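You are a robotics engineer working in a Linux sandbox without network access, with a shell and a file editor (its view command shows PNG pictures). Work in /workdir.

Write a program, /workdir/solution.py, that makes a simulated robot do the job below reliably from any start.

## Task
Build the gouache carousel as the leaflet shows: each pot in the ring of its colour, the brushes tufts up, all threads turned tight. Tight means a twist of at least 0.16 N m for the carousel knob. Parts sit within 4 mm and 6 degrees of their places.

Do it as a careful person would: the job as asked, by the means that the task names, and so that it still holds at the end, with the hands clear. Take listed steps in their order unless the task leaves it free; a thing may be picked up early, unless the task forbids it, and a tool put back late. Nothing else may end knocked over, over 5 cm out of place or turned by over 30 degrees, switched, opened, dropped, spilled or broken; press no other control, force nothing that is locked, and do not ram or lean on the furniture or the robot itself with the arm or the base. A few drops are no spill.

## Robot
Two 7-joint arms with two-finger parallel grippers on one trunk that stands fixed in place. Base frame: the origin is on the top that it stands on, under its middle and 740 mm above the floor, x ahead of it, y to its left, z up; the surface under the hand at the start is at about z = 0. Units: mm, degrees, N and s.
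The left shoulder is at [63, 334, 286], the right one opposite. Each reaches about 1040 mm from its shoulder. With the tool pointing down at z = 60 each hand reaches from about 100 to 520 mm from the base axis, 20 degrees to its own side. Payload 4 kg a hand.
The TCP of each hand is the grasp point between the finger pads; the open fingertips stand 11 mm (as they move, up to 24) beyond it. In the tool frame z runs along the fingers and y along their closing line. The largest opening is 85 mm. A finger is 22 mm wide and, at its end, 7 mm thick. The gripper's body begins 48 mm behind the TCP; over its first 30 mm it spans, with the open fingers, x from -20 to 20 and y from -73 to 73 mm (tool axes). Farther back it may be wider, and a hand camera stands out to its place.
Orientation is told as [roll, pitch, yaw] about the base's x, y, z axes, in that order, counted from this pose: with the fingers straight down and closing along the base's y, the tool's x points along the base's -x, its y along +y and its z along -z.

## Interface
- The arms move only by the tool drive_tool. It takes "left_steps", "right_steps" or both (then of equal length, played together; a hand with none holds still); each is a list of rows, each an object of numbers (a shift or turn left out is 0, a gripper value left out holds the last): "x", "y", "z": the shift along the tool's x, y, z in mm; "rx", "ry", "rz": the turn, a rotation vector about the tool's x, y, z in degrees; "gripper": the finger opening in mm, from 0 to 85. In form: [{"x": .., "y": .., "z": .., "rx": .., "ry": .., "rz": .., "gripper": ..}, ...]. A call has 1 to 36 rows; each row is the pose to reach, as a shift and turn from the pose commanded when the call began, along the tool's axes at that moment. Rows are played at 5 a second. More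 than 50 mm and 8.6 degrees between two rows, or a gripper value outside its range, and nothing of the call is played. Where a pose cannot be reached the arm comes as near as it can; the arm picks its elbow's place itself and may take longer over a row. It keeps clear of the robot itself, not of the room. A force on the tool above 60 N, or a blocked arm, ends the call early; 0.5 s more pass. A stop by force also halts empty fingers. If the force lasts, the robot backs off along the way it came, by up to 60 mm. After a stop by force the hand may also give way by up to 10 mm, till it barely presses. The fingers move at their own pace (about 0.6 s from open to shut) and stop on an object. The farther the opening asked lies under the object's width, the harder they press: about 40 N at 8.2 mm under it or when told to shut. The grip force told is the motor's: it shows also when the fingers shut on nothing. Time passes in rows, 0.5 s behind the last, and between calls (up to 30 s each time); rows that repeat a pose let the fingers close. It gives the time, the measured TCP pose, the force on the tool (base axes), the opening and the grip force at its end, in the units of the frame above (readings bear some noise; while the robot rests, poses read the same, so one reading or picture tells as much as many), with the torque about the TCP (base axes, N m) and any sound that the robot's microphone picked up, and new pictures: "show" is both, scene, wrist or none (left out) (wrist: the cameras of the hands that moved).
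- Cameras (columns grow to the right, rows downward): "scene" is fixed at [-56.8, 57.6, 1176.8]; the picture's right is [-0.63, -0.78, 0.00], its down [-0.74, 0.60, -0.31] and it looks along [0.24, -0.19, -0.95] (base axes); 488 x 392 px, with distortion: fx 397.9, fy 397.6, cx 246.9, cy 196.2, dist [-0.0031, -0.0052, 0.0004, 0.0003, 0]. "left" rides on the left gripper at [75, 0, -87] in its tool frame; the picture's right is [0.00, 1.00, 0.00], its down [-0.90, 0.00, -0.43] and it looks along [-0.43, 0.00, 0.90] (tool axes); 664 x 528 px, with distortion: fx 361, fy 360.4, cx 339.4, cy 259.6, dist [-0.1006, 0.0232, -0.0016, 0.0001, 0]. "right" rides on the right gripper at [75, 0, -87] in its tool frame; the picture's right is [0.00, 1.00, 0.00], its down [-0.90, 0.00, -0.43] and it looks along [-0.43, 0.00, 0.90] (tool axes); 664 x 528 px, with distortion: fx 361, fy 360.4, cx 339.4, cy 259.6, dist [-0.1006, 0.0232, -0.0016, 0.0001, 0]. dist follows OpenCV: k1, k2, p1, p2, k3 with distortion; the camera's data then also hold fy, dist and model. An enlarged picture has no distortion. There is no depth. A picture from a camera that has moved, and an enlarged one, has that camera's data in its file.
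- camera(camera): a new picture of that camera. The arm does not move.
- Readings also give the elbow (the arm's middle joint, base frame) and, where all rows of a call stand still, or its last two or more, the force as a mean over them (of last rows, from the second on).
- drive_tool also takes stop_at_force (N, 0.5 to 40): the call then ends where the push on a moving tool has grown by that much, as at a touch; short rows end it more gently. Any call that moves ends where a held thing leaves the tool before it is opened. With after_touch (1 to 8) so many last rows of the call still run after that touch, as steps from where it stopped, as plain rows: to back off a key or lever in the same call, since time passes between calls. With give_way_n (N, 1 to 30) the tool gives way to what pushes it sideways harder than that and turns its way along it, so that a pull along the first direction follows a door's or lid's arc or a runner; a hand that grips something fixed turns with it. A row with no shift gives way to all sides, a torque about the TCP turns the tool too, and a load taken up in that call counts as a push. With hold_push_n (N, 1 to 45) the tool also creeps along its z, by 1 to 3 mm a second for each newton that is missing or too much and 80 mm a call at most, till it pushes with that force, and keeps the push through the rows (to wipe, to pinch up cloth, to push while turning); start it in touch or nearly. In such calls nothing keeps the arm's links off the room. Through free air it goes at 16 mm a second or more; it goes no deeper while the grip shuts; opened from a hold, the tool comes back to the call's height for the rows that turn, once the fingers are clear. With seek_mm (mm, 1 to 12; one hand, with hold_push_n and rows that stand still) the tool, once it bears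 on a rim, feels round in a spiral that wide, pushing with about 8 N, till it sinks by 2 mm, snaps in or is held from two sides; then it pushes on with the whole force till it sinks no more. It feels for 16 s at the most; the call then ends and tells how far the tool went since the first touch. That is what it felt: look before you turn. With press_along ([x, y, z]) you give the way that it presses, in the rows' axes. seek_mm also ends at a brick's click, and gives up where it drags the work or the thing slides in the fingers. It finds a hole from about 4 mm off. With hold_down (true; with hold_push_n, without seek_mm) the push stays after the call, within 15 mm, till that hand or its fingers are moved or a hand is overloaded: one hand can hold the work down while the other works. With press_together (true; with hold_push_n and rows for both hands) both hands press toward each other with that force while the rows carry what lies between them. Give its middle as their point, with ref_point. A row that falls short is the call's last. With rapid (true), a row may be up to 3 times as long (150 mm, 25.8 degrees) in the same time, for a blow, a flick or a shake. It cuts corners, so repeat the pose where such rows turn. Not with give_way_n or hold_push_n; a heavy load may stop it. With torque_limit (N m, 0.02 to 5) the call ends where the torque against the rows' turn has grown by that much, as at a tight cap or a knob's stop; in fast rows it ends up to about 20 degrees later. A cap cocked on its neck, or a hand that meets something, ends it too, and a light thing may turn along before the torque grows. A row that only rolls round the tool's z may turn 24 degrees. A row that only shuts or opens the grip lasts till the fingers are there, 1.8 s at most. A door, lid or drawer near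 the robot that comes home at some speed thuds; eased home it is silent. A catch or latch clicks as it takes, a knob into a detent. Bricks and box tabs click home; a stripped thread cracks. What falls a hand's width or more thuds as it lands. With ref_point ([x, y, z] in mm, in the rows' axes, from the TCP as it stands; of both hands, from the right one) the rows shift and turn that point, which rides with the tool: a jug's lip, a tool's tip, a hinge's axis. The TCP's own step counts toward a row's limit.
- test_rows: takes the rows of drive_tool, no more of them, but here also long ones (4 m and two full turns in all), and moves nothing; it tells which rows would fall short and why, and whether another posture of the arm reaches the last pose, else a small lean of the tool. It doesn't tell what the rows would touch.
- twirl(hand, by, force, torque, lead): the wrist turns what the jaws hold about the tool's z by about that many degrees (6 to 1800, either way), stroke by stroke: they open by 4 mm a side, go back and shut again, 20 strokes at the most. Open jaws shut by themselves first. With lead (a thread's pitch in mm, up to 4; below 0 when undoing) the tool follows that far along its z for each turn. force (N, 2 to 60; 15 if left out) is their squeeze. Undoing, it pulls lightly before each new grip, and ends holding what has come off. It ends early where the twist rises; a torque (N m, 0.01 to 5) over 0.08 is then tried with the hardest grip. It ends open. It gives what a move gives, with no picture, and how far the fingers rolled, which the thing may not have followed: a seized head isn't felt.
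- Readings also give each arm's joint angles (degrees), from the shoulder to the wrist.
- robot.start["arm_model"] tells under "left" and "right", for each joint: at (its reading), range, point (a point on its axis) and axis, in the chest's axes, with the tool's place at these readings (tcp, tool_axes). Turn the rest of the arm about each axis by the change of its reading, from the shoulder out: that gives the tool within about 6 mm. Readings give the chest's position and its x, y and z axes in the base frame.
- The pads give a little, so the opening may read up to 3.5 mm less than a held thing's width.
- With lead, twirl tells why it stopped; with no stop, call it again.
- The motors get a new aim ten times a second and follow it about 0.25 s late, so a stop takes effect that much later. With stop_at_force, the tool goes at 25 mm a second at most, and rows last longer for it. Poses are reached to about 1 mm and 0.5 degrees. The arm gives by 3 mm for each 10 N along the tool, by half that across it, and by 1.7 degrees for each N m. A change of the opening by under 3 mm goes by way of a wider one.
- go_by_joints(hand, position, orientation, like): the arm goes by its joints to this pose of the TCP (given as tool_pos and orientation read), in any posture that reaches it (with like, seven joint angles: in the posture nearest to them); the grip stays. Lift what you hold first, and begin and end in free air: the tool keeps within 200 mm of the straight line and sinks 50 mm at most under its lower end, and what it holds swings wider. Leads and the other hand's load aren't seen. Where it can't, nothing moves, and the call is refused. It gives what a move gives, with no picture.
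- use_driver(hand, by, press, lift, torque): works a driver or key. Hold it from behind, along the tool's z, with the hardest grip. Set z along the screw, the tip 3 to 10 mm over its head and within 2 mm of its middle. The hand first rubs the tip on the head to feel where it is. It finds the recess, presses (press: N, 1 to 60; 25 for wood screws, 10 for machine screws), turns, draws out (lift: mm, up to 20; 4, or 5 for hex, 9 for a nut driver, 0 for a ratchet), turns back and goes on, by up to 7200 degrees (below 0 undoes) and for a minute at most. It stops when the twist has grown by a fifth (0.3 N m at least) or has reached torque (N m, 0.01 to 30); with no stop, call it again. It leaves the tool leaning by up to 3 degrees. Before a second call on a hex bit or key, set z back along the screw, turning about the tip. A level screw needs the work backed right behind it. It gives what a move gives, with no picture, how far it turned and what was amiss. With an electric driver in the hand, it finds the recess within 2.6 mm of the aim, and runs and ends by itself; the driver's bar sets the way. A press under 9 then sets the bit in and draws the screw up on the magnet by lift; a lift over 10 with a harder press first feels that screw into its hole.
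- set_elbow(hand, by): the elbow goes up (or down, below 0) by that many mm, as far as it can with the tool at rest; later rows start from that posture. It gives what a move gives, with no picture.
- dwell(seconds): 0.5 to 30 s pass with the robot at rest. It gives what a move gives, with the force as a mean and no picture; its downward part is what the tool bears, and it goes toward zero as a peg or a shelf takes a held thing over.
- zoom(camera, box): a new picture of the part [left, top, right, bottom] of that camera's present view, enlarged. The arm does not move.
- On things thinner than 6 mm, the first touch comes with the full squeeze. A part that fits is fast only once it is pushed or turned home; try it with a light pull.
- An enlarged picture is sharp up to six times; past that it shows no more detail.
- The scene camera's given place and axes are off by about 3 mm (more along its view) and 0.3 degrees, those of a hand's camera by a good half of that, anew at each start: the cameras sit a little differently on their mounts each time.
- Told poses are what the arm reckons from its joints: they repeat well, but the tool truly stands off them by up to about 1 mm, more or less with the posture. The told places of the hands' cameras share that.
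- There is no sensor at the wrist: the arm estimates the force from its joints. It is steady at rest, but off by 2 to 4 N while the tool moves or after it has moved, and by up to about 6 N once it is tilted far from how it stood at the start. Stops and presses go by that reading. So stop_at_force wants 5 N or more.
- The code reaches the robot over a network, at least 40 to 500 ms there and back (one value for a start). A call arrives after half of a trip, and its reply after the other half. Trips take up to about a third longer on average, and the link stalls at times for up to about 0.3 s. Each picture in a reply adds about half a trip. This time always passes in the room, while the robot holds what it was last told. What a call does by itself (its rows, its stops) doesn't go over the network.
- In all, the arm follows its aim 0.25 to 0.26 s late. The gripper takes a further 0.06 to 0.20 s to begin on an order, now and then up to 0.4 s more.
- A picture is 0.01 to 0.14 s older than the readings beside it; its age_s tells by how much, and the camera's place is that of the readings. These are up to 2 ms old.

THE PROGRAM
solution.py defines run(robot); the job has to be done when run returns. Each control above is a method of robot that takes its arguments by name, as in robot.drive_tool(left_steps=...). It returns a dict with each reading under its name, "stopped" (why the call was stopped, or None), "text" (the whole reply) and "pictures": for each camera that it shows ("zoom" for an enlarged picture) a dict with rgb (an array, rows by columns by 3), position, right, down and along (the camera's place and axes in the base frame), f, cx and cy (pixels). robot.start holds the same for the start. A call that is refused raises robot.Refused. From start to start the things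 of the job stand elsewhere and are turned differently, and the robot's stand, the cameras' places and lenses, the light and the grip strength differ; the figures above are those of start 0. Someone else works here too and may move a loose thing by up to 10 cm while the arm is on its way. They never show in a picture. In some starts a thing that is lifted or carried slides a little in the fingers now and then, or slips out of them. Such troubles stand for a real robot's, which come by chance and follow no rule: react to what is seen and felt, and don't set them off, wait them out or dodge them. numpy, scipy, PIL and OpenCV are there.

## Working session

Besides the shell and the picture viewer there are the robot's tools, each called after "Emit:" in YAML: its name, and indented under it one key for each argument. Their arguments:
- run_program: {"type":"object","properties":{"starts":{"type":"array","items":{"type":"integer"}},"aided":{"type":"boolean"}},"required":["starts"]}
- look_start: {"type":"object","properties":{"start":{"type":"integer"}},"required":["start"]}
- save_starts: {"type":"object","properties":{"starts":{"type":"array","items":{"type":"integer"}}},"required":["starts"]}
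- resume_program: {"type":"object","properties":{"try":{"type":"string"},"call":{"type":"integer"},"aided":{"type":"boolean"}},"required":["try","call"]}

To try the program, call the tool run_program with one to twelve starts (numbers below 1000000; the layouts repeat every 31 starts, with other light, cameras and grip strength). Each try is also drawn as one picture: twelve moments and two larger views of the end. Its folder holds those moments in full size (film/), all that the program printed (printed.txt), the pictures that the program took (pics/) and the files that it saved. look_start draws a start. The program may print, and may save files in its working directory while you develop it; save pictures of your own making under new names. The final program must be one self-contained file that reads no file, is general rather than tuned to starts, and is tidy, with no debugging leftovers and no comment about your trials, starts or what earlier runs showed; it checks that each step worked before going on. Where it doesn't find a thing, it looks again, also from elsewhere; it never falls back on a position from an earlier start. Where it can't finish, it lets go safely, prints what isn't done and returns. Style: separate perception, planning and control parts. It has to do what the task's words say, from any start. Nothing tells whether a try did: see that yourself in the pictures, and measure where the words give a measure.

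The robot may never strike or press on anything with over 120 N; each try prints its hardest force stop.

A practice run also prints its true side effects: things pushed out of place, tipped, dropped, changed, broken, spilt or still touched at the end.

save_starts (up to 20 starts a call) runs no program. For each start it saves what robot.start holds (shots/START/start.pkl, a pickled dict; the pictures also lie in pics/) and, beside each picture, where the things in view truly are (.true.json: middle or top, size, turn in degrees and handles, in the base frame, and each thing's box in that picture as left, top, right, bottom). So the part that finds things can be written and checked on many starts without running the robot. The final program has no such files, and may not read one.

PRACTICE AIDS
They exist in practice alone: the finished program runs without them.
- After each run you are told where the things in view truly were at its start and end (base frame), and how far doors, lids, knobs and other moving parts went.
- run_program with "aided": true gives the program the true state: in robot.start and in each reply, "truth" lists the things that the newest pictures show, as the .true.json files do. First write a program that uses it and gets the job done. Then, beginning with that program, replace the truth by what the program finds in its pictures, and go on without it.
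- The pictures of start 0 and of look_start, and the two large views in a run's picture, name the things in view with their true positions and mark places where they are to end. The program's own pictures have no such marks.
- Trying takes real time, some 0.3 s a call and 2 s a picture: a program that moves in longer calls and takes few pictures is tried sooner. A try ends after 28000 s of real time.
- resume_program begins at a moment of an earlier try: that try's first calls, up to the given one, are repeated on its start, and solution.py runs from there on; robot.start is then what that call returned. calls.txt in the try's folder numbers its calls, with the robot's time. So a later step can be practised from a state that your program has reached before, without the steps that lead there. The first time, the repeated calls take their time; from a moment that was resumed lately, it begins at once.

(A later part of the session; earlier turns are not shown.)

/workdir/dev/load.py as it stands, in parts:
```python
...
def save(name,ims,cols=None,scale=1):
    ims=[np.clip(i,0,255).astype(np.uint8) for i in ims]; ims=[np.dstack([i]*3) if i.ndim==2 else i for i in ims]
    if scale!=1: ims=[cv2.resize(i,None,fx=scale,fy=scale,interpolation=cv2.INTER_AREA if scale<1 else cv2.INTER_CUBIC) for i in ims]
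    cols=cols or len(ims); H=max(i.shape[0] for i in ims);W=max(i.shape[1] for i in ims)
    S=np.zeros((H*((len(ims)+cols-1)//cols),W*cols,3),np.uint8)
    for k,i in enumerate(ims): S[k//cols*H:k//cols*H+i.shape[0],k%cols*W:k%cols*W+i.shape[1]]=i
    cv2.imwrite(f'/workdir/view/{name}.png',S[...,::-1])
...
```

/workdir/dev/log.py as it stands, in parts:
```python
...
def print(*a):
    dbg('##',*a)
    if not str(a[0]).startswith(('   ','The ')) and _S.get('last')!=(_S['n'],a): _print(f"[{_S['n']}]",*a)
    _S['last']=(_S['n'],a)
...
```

```bash
cd /workdir && for d in runs/026_start*; do echo "== $d"; tail -n 14 $d/printed.txt; done
```

```text
== runs/026_start124
The left hand takes the gold pot to: gold
The left hand takes the lemon pot to: lemon
The right hand takes the turquoise pot to: turquoise
The right hand takes the cobalt pot to: cobalt
The left hand takes the violet pot to: violet
The right hand takes the rose pot to: rose
The right hand takes the white pot to: white
The right hand takes the black pot to: black
The right hand takes the umber pot to: umber
The right hand takes the green pot to: green
The right hand takes the brush to: tube 0
The left hand takes the brush to: tube 1
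The right hand takes the brush to: tube 2
The carousel is built.
== runs/026_start125
The left hand takes the gold pot to: gold
The right hand takes the lemon pot to: lemon
The right hand takes the turquoise pot to: turquoise
The right hand takes the cobalt pot to: cobalt
The right hand takes the violet pot to: violet
The left hand takes the rose pot to: rose
The left hand takes the white pot to: white
The left hand takes the black pot to: black
The left hand takes the umber pot to: umber
The right hand takes the green pot to: green
The right hand takes the brush to: tube 0
The right hand takes the brush to: tube 1
The right hand takes the brush to: tube 2
The carousel is built.
== runs/026_start127
The right hand takes the gold pot to: gold
The right hand takes the lemon pot to: lemon
The right hand takes the turquoise pot to: turquoise
The left hand takes the cobalt pot to: cobalt
The right hand takes the violet pot to: violet
The right hand takes the rose pot to: rose
The left hand takes the white pot to: white
The right hand takes the black pot to: black
The left hand takes the umber pot to: umber
The left hand takes the green pot to: green
The right hand takes the brush to: tube 0
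The right hand takes the brush to: tube 1
The right hand takes the brush to: tube 2
The carousel is built.
== runs/026_start128
The left hand takes the gold pot to: gold
The left hand takes the lemon pot to: lemon
The left hand takes the turquoise pot to: turquoise
The left hand takes the cobalt pot to: cobalt
The left hand takes the violet pot to: violet
The left hand takes the rose pot to: rose
The right hand takes the white pot to: white
The right hand takes the black pot to: black
The right hand takes the umber pot to: umber
The right hand takes the green pot to: green
The left hand takes the brush to: tube 0
The left hand takes the brush to: tube 1
The left hand takes the brush to: tube 2
The carousel is built.
== runs/026_start131
Trouble: the violet pot slipped out of the fingers
The left hand takes the violet pot to: violet
The right hand takes the rose pot to: rose
The right hand takes the white pot to: white
The right hand takes the black pot to: black
Trouble: the black pot slipped out of the fingers
The left hand takes the black pot to: a free place
The right hand takes the black pot to: black
The left hand takes the umber pot to: umber
The right hand takes the green pot to: green
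The left hand takes the brush to: tube 0
The left hand takes the brush to: tube 1
The left hand takes the brush to: tube 2
The carousel is built.
== runs/026_start134
The left hand takes the gold pot to: gold
The left hand takes the lemon pot to: lemon
The right hand takes the turquoise pot to: turquoise
The left hand takes the cobalt pot to: cobalt
The right hand takes the violet pot to: violet
The left hand takes the rose pot to: rose
The right hand takes the white pot to: white
The left hand takes the black pot to: black
The left hand takes the umber pot to: umber
The right hand takes the green pot to: green
The right hand takes the brush to: tube 0
The left hand takes the brush to: tube 1
The left hand takes the brush to: tube 2
The carousel is built.
== runs/026_start136
The left hand takes the gold pot to: gold
The right hand takes the lemon pot to: lemon
The right hand takes the turquoise pot to: turquoise
The right hand takes the cobalt pot to: cobalt
The right hand takes the violet pot to: violet
The left hand takes the rose pot to: rose
The right hand takes the white pot to: white
The right hand takes the black pot to: black
The left hand takes the umber pot to: umber
The left hand takes the green pot to: green
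The left hand takes the brush to: tube 0
The left hand takes the brush to: tube 1
The left hand takes the brush to: tube 2
The carousel is built.
== runs/026_start137
The right hand takes the cobalt pot to: cobalt
The left hand takes the violet pot to: violet
The right hand takes the rose pot to: rose
The right hand takes the white pot to: white
The left hand takes the black pot to: black
The right hand takes the umber pot to: umber
Trouble: the umber pot slipped out of the fingers
The left hand takes the umber pot to: umber
The right hand takes the green pot to: green
The right hand takes the brush to: tube 0
The right hand takes the brush to: tube 1
The right hand takes the brush to: tube 2
Trouble: the brush stopped 3.2 mm short of its place
The carousel is built.
== runs/026_start150
Trouble: the cobalt pot slipped out of the fingers
The left hand takes the cobalt pot to: cobalt
The left hand takes the violet pot to: violet
The left hand takes the rose pot to: rose
The right hand takes the white pot to: white
The right hand takes the black pot to: black
Trouble: the black pot slipped out of the fingers
The left hand takes the black pot to: black
The right hand takes the umber pot to: umber
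The left hand takes the green pot to: green
The left hand takes the brush to: tube 0
The left hand takes the brush to: tube 1
The left hand takes the brush to: tube 2
The carousel is built.
== runs/026_start153
The left hand takes the gold pot to: gold
The left hand takes the lemon pot to: lemon
The right hand takes the turquoise pot to: turquoise
The left hand takes the cobalt pot to: cobalt
The left hand takes the violet pot to: violet
The right hand takes the rose pot to: rose
The right hand takes the white pot to: white
The right hand takes the black pot to: black
The right hand takes the umber pot to: umber
The right hand takes the green pot to: green
The left hand takes the brush to: tube 0
The left hand takes the brush to: tube 1
The left hand takes the brush to: tube 2
The carousel is built.
```

```bash
cd /workdir && tail -n 40 runs/026_start137/calls.txt | cut -c1-220; echo; grep -n "short of its place" -B32 -A22 solution.py | sed -n 1,120p; ls runs/026_start137/pics | tail -24
```

```text
615 1357.8 s drive_tool
616 1359.5 s drive_tool
617 1361.8 s go_by_joints
618 1363.8 s go_by_joints
619 1366.0 s go_by_joints
620 1368.0 s go_by_joints
621 1370.2 s go_by_joints
622 1372.3 s go_by_joints
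623 1374.3 s go_by_joints
624 1376.4 s go_by_joints
625 1377.3 s drive_tool
626 1379.2 s drive_tool
627 1380.1 s drive_tool
628 1381.7 s drive_tool
629 1386.5 s drive_tool
630 1388.4 s drive_tool
631 1389.4 s drive_tool
632 1390.8 s drive_tool
633 1391.8 s drive_tool
634 1393.3 s drive_tool
635 1398.3 s drive_tool
636 1399.8 s drive_tool
637 1401.3 s drive_tool
638 1402.2 s drive_tool
639 1404.3 s drive_tool
640 1407.9 s go_by_joints
641 1409.0 s go_by_joints
642 1410.0 s drive_tool
643 1415.5 s go_by_joints
644 1417.5 s go_by_joints
645 1419.7 s go_by_joints
646 1421.9 s go_by_joints
647 1424.3 s go_by_joints
648 1426.8 s go_by_joints
649 1427.7 s drive_tool
650 1429.8 s go_by_joints
651 1433.0 s go_by_joints
652 1436.0 s go_by_joints
653 1438.9 s go_by_joints
654 1441.9 s go_by_joints

2400-        """Measures how the held thing sits in the fingers; tells whether it was seen clearly."""
2401-        thing, hold = hand.load
2402-        hold, sure = fit_in_hand(view, thing, hold)
2403-        hand.load = (thing, hold)
2404-        return sure
2405-
2406-    def place(self, hand, goal, seat, tool):
2407-        """Sets the held thing down at the goal, with the tool turned about as given.
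2408-
2409-        If it meets a rim, further tries step aside along the one way in which the camera judges poorly."""
2410-        thing = hand.load[0]
2411-        hover, mouth = Transfers.hover_rise(thing, seat), self.transfers.mouth(thing, seat)
2412-        tool, release = self.transfers.placement(hand, goal, seat, tool)
2413-        self.arms.travel(hand, tool.raised(hover), then=self.transfers.working_poses(tool, seat))
2414-        for sidestep in (0, 0, 3.5, -3.5, 7, -7):
2415-            for rise in (mouth + 12, mouth + 3):
2416-                view = self.arms.look(hand)
2417-                if not self.measure_hold(hand, view) and seat is not None:
2418-                    raise Trouble(f"the {thing.name} was not seen clearly in the hand")
2419-                if seat is not None:
2420-                    if thing.kind != "wheel":
2421-                        self.world.track(view, [hand.carried])
2422-                    goal = self.transfers.goal(thing, seat)
2423-                tool, release = self.transfers.placement(hand, goal, seat, tool)
2424-                tool = tool.shifted(sidestep * np.cross(tool.R[:, 1], UP))
2425-                if hand.feel(tool.raised(rise), force=Hand.NUDGE) > 3:
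2426-                    raise Trouble(f"the {thing.name} met something on the way to its place")
2427-            short = hand.feel(tool, step=2.0)
2428-            if seat in SPINDLE_SEATS and 1 < short < mouth - 2:
2429-                short = hand.feel(tool, step=2.0, force=Hand.PUSH)
2430-            if short < (10 if seat == "on the thread" else 2.5) or seat is None:
2431-                break
2432:            print(f"Trouble: the {thing.name} stopped {short:.1f} mm short of its place")
2433-            hand.move(tool.raised(mouth + 15), step=10.0)
2434-        else:
2435-            raise Trouble(f"the {thing.name} does not go into its place")
2436-        if seat == "on the thread":
2437-            return self.screw(hand, tool)
2438-        hand.let_go(release)
2439-        thing.seat = seat
2440-        if thing.kind != "wheel":
2441-            thing.pose = goal
2442-        self.world.reseat()
2443-        hand.move(hand.pose.shifted(-45 * hand.pose.axis) if seat in TUBES else hand.pose.raised(hover), step=15.0)
2444-        if short >= 2.5 or seat is not None and not self.confirm(hand, thing):
2445-            thing.lose()
2446-            raise Trouble(f"the {thing.name} does not stand as it should")
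2447-
2448-    def confirm(self, hand, thing):
2449-        """Whether the hand's camera, or else a further look, shows the thing in its seat."""
2450-        view = self.arms.look(hand)
2451-        with contextlib.suppress(Trouble):
2452-            self.world.track(view)
2453-        return self.scout.sees_seated(thing, [view])
2454-
648_right.json
648_right.png
654_right.json
654_right.png
658_right.json
658_right.png
664_right.json
664_right.png
666_right.json
666_right.png
679_right.json
679_right.png
681_right.json
681_right.png
686_right.json
686_right.png
688_right.json
688_right.png
693_right.json
693_right.png
697_left.json
697_left.png
704_right.json
704_right.png
```

```bash
cd /workdir && python3 - <<'E'
from PIL import Image
import glob
for s in (124,137):
    print(s, Image.open(f'runs/026_start{s}/film.png').size, Image.open(sorted(glob.glob(f'runs/026_start{s}/film/*'))[-1]).size)
E
ls src; grep -n "^def \|^class \|    def " solution.py | sed -n 1,400p | tail -80
```

```text
124 (1280, 1000) (640, 400)
137 (1280, 1000) (640, 400)
1_model.py
2_perception.py
3_planning.py
4_control.py
5_job.py
1596:    def hover_rise(thing, seat):
1602:    def mouth(self, thing, seat):
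1610:    def goal(self, thing, seat):
1614:    def hold(self, thing, grip):
1620:    def grips(self, thing, goal, seat):
1641:    def frames(pose):
1649:    def working_poses(tools, seat):
1655:    def reaches(self, hand, thing, pose, hold, seat=None, picking=False):
1680:    def picker(self, thing):
1686:    def plan(self, thing, goal, seat, picker=None):
1712:    def passable(self, transfer, attempts=60):
1728:    def choose(self, things):
1753:    def follow(self, transfer, pick, before):
1765:    def expected_hold(thing, tool):
1775:    def placement(self, hand, goal, seat, near):
1786:    def under_wheel(self):
1794:    def free_spots(self, thing, near):
1812:    def resting_poses(self, thing, near):
1821:    def plan_aside(self, thing, seat=None):
1835:    def plan_room(self, thing):
1844:        def usable(grips, without):
1866:def axes_of(orientation):
1872:def orientation_of(axes):
1880:class Hand:
1885:    def __init__(self, robot, side):
1895:    def read(self, reply):
1904:    def carried(self):
1909:    def call(self, control, **arguments):
1923:    def drive(self, rows, **options):
1926:    def rows_to(self, pose, step):
1934:    def move(self, pose, step=25.0):
1940:    def check_free(self, reply):
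1947:    def feel(self, pose, step=5.0, force=TOUCH):
1953:    def hop(self, joints, pose=None):
1965:    def set_opening(self, opening):
1969:    def take(self, thing, width):
1976:    def let_go(self, opening):
1981:    def abandon(self):
1988:    def twirl(self, by):
1997:    def unwind(self, axes, wrist):
2005:    def twist(self):
2017:    def picture(self):
2021:class Arms:
2024:    def __init__(self, robot, world):
2031:    def bumps(self):
2035:    def make_way(self, hand, postures):
2052:    def travel(self, hand, pose, then=()):
2063:    def lift(self, hand):
2077:    def park(self, hand, shun):
2086:    def look(self, hand):
2090:    def look_at(self, target, distance, shun=()):
2111:class Scout:
2121:    def __init__(self, arms, world):
2125:    def survey(self):
2146:    def glance(self, target, distance, shun=()):
2155:    def search(self, thing):
2190:    def examine(self, thing, place):
2208:    def inspect(self):
2216:    def sees_seated(self, thing, views):
2228:    def calibrate(self, hand):
2247:class Builder:
2252:    def __init__(self, robot):
2263:    def build(self):
2276:    def fill_wheel(self):
2291:    def persist(self, step, *arguments):
2310:    def recover(self):
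2319:    def put_down(self, hand):
2330:    def inspect(self):
2334:    def find_all(self, needed):
2346:    def install(self, things):
2372:    def sight_spindle(self, transfer):
2377:    def pick(self, transfer):
2399:    def measure_hold(self, hand, view):
2406:    def place(self, hand, goal, seat, tool):
2448:    def confirm(self, hand, thing):
2455:    def screw(self, hand, tool):
2474:    def tighten(self):
2496:    def undone(self):
2503:    def finish(self):
2518:def run(robot):
```

View /workdir/runs/026_start137/film.png

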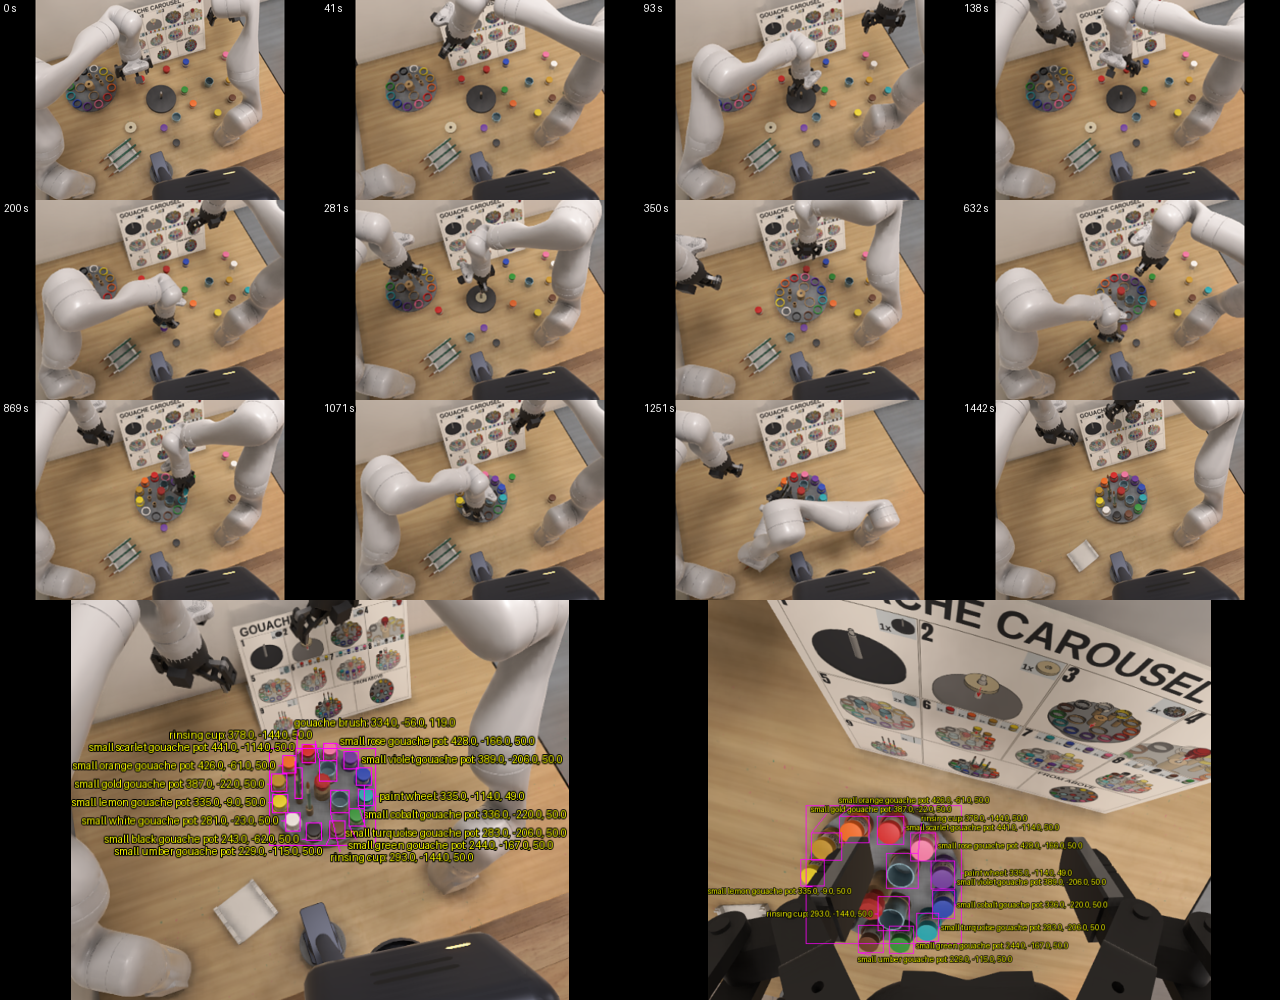

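```bash
cd /workdir && cat runs/026_start137/pics/704_right.json; echo; grep -nE "TUBE|BRUSH" src/1_model.py | head -20; for s in 124 128 131 134 136 137; do echo $s $(ls runs/026_start$s/pics/*.png | tail -5 | xargs -n1 basename); done
python3 - <<'E'
from PIL import Image, ImageDraw
import glob, os
for name, starts in (("a",(124,128,131)),("b",(134,136,137))):
    sheet = Image.new("RGB",(3*560,3*445))
    for r,s in enumerate(starts):
        for c,f in enumerate(sorted(glob.glob(f'runs/026_start{s}/pics/*.png'))[-3:]):
            im = Image.open(f).convert("RGB").resize((560,445),Image.LANCZOS)
            ImageDraw.Draw(im).text((4,4),f"{s} {os.path.basename(f)}",fill=(255,255,0))
            sheet.paste(im,(c*560,r*445))
    sheet.save(f"view/final_brushes_{name}.png")
E
```

```text
{"position": [282.9, -22.6, 291.0], "right": [-0.9845, 0.1755, 0.004], "down": [0.1731, 0.9662, 0.1908], "along": [0.0297, 0.1885, -0.9817], "f": 361.0, "cx": 339.4, "cy": 259.6, "fy": 360.4, "dist": [-0.1006, 0.0232, -0.0016, 0.0001, 0], "model": "radial", "age_s": 0.014}
124:BRUSH_RADIUS, BRUSH_HANDLE, BRUSH_LENGTH = 4.5, 126.0, 180.0
125:RACK_LENGTH, RACK_WIDTH, RACK_PLATE, RACK_PITCH, BRUSH_ON_RACK = 164.0, 114.0, 4.0, 38.0, 16.0
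136:TUBES = [name for name in SEATS if name.startswith("tube")]
151:    "brush": [(0, 0, BRUSH_RADIUS, 0, BRUSH_LENGTH)],
170:    "brush": [(0, 0, 3.0, 0.3, "foot"), (0, 0, 4.45, BRUSH_HANDLE, "band"), (0, 0, 3.7, 152, "band")],
194:    "brush": [(0, 0, [(4.5, 0, None), (4.5, BRUSH_HANDLE, "steel"), (3.7, 152, "umber"), (4.4, 160, "umber"),
124 679_right.png 681_right.png 686_right.png 692_right.png 698_right.png
128 580_left.png 586_left.png 590_left.png 593_left.png 600_right.png
131 770_left.png 775_left.png 783_right.png 789_left.png 793_left.png
134 650_left.png 652_left.png 657_left.png 663_left.png 666_left.png
136 593_left.png 595_left.png 600_left.png 607_right.png 611_left.png
137 686_right.png 688_right.png 693_right.png 697_left.png 704_right.png
```

View /workdir/view/final_brushes_a.png

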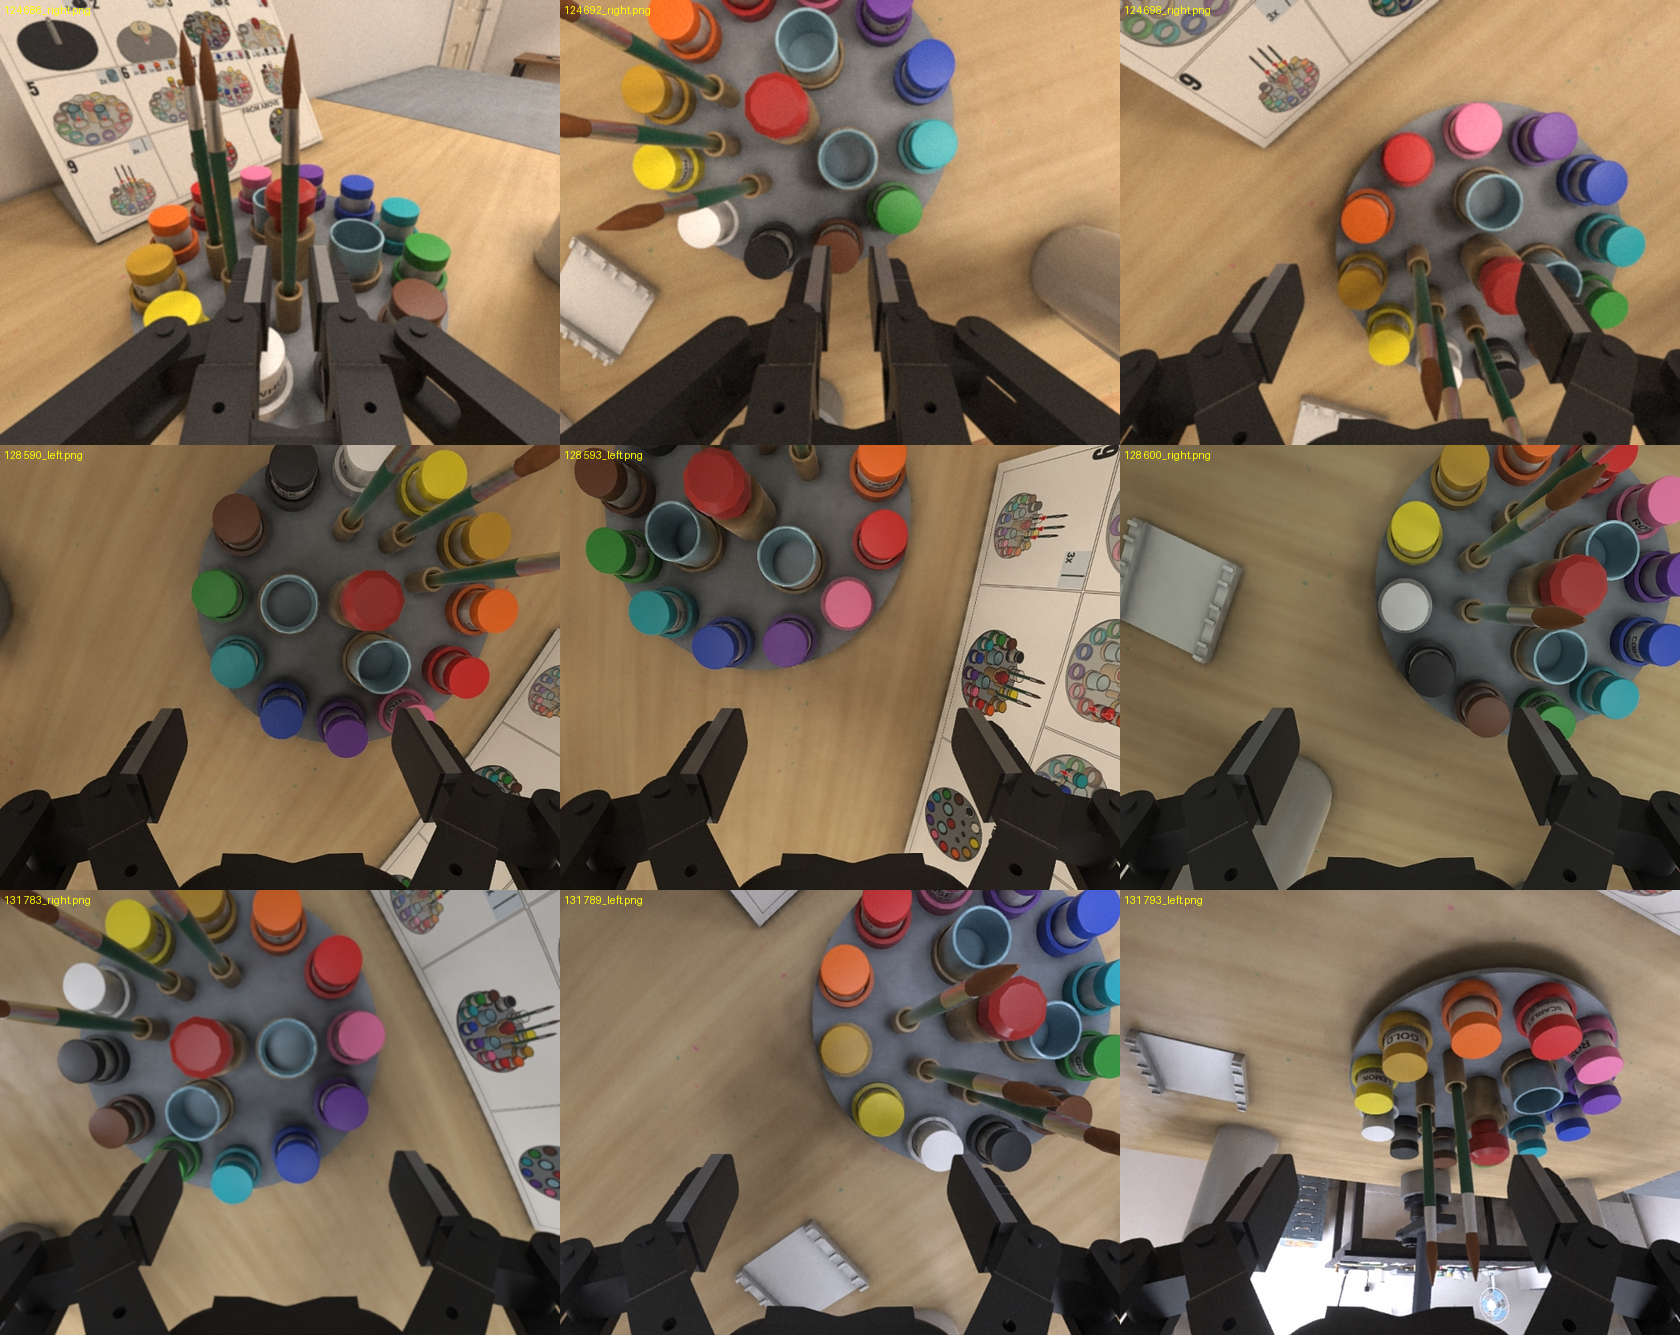

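View /workdir/view/final_brushes_b.png

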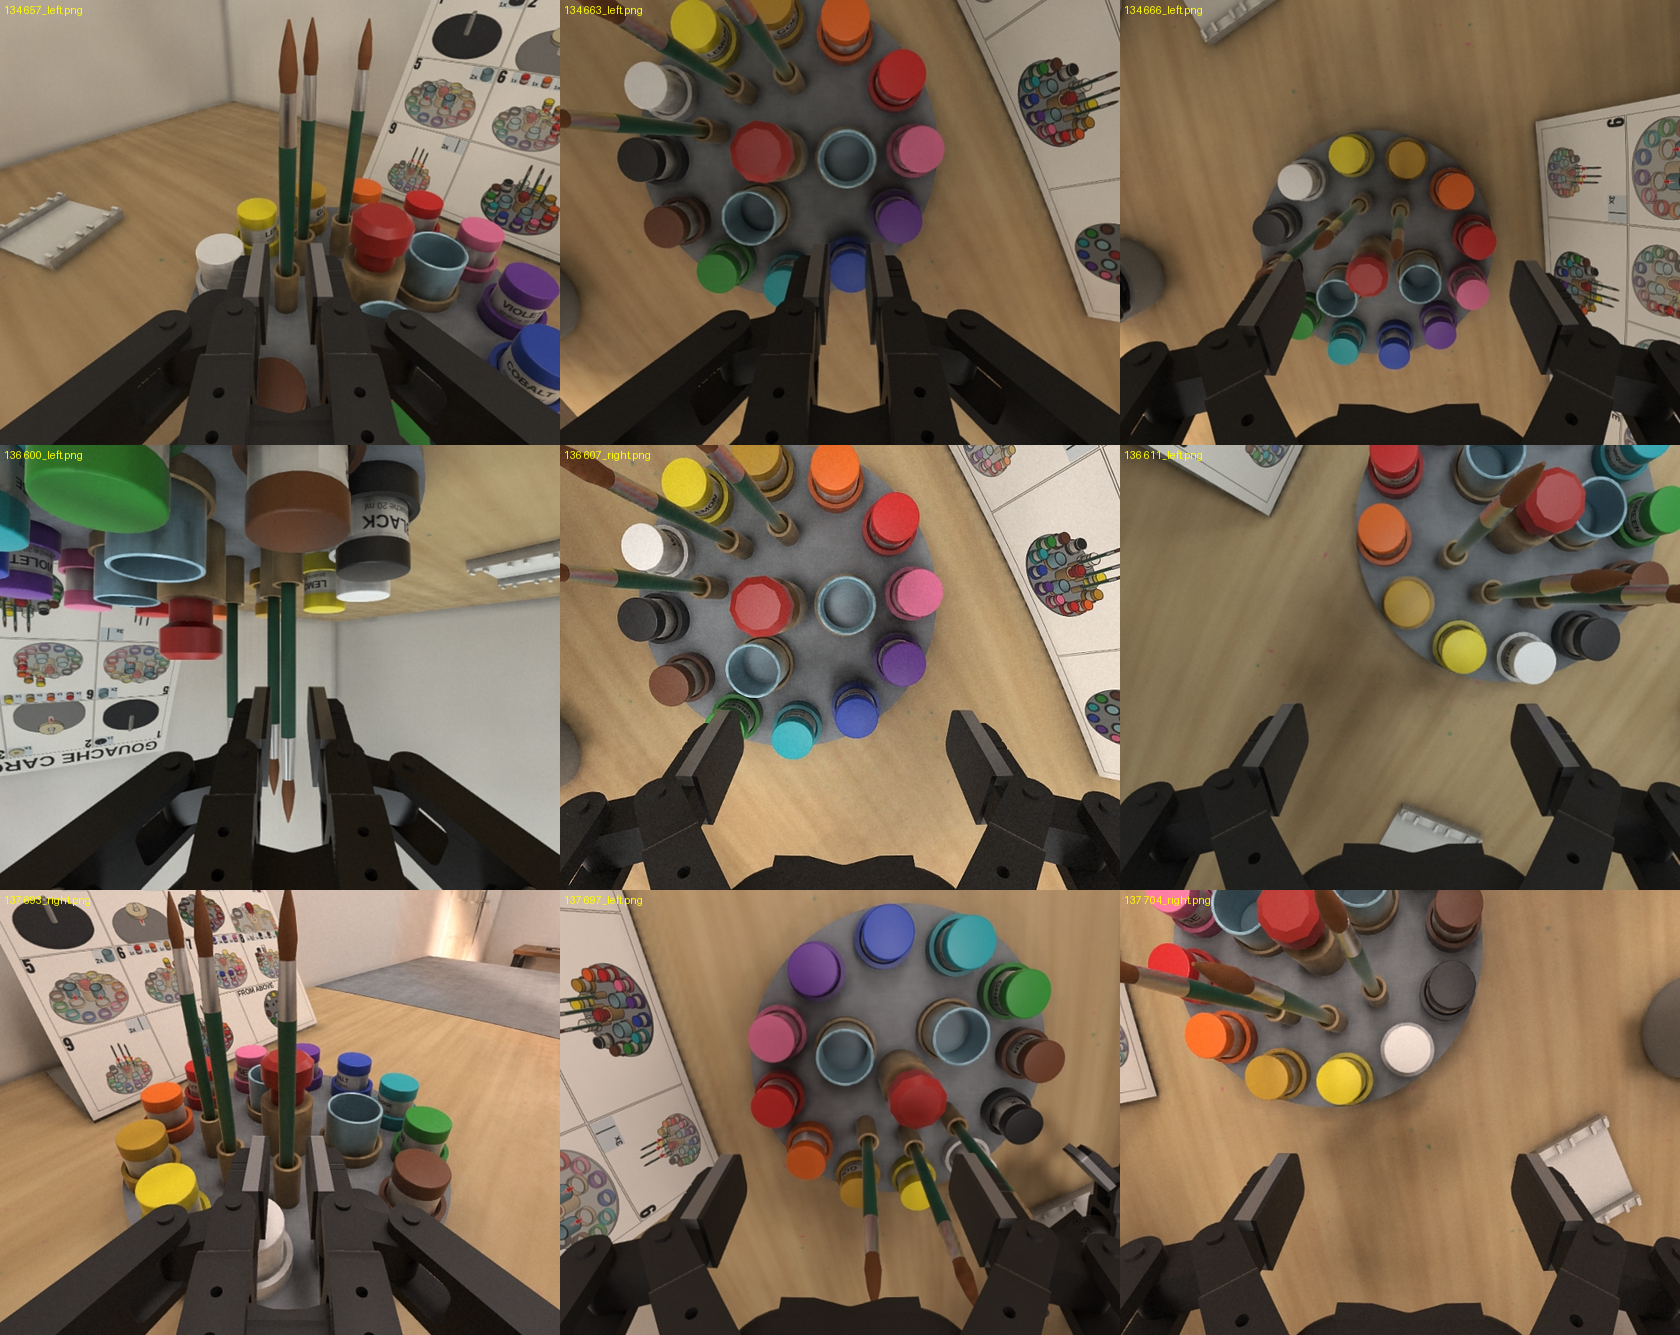

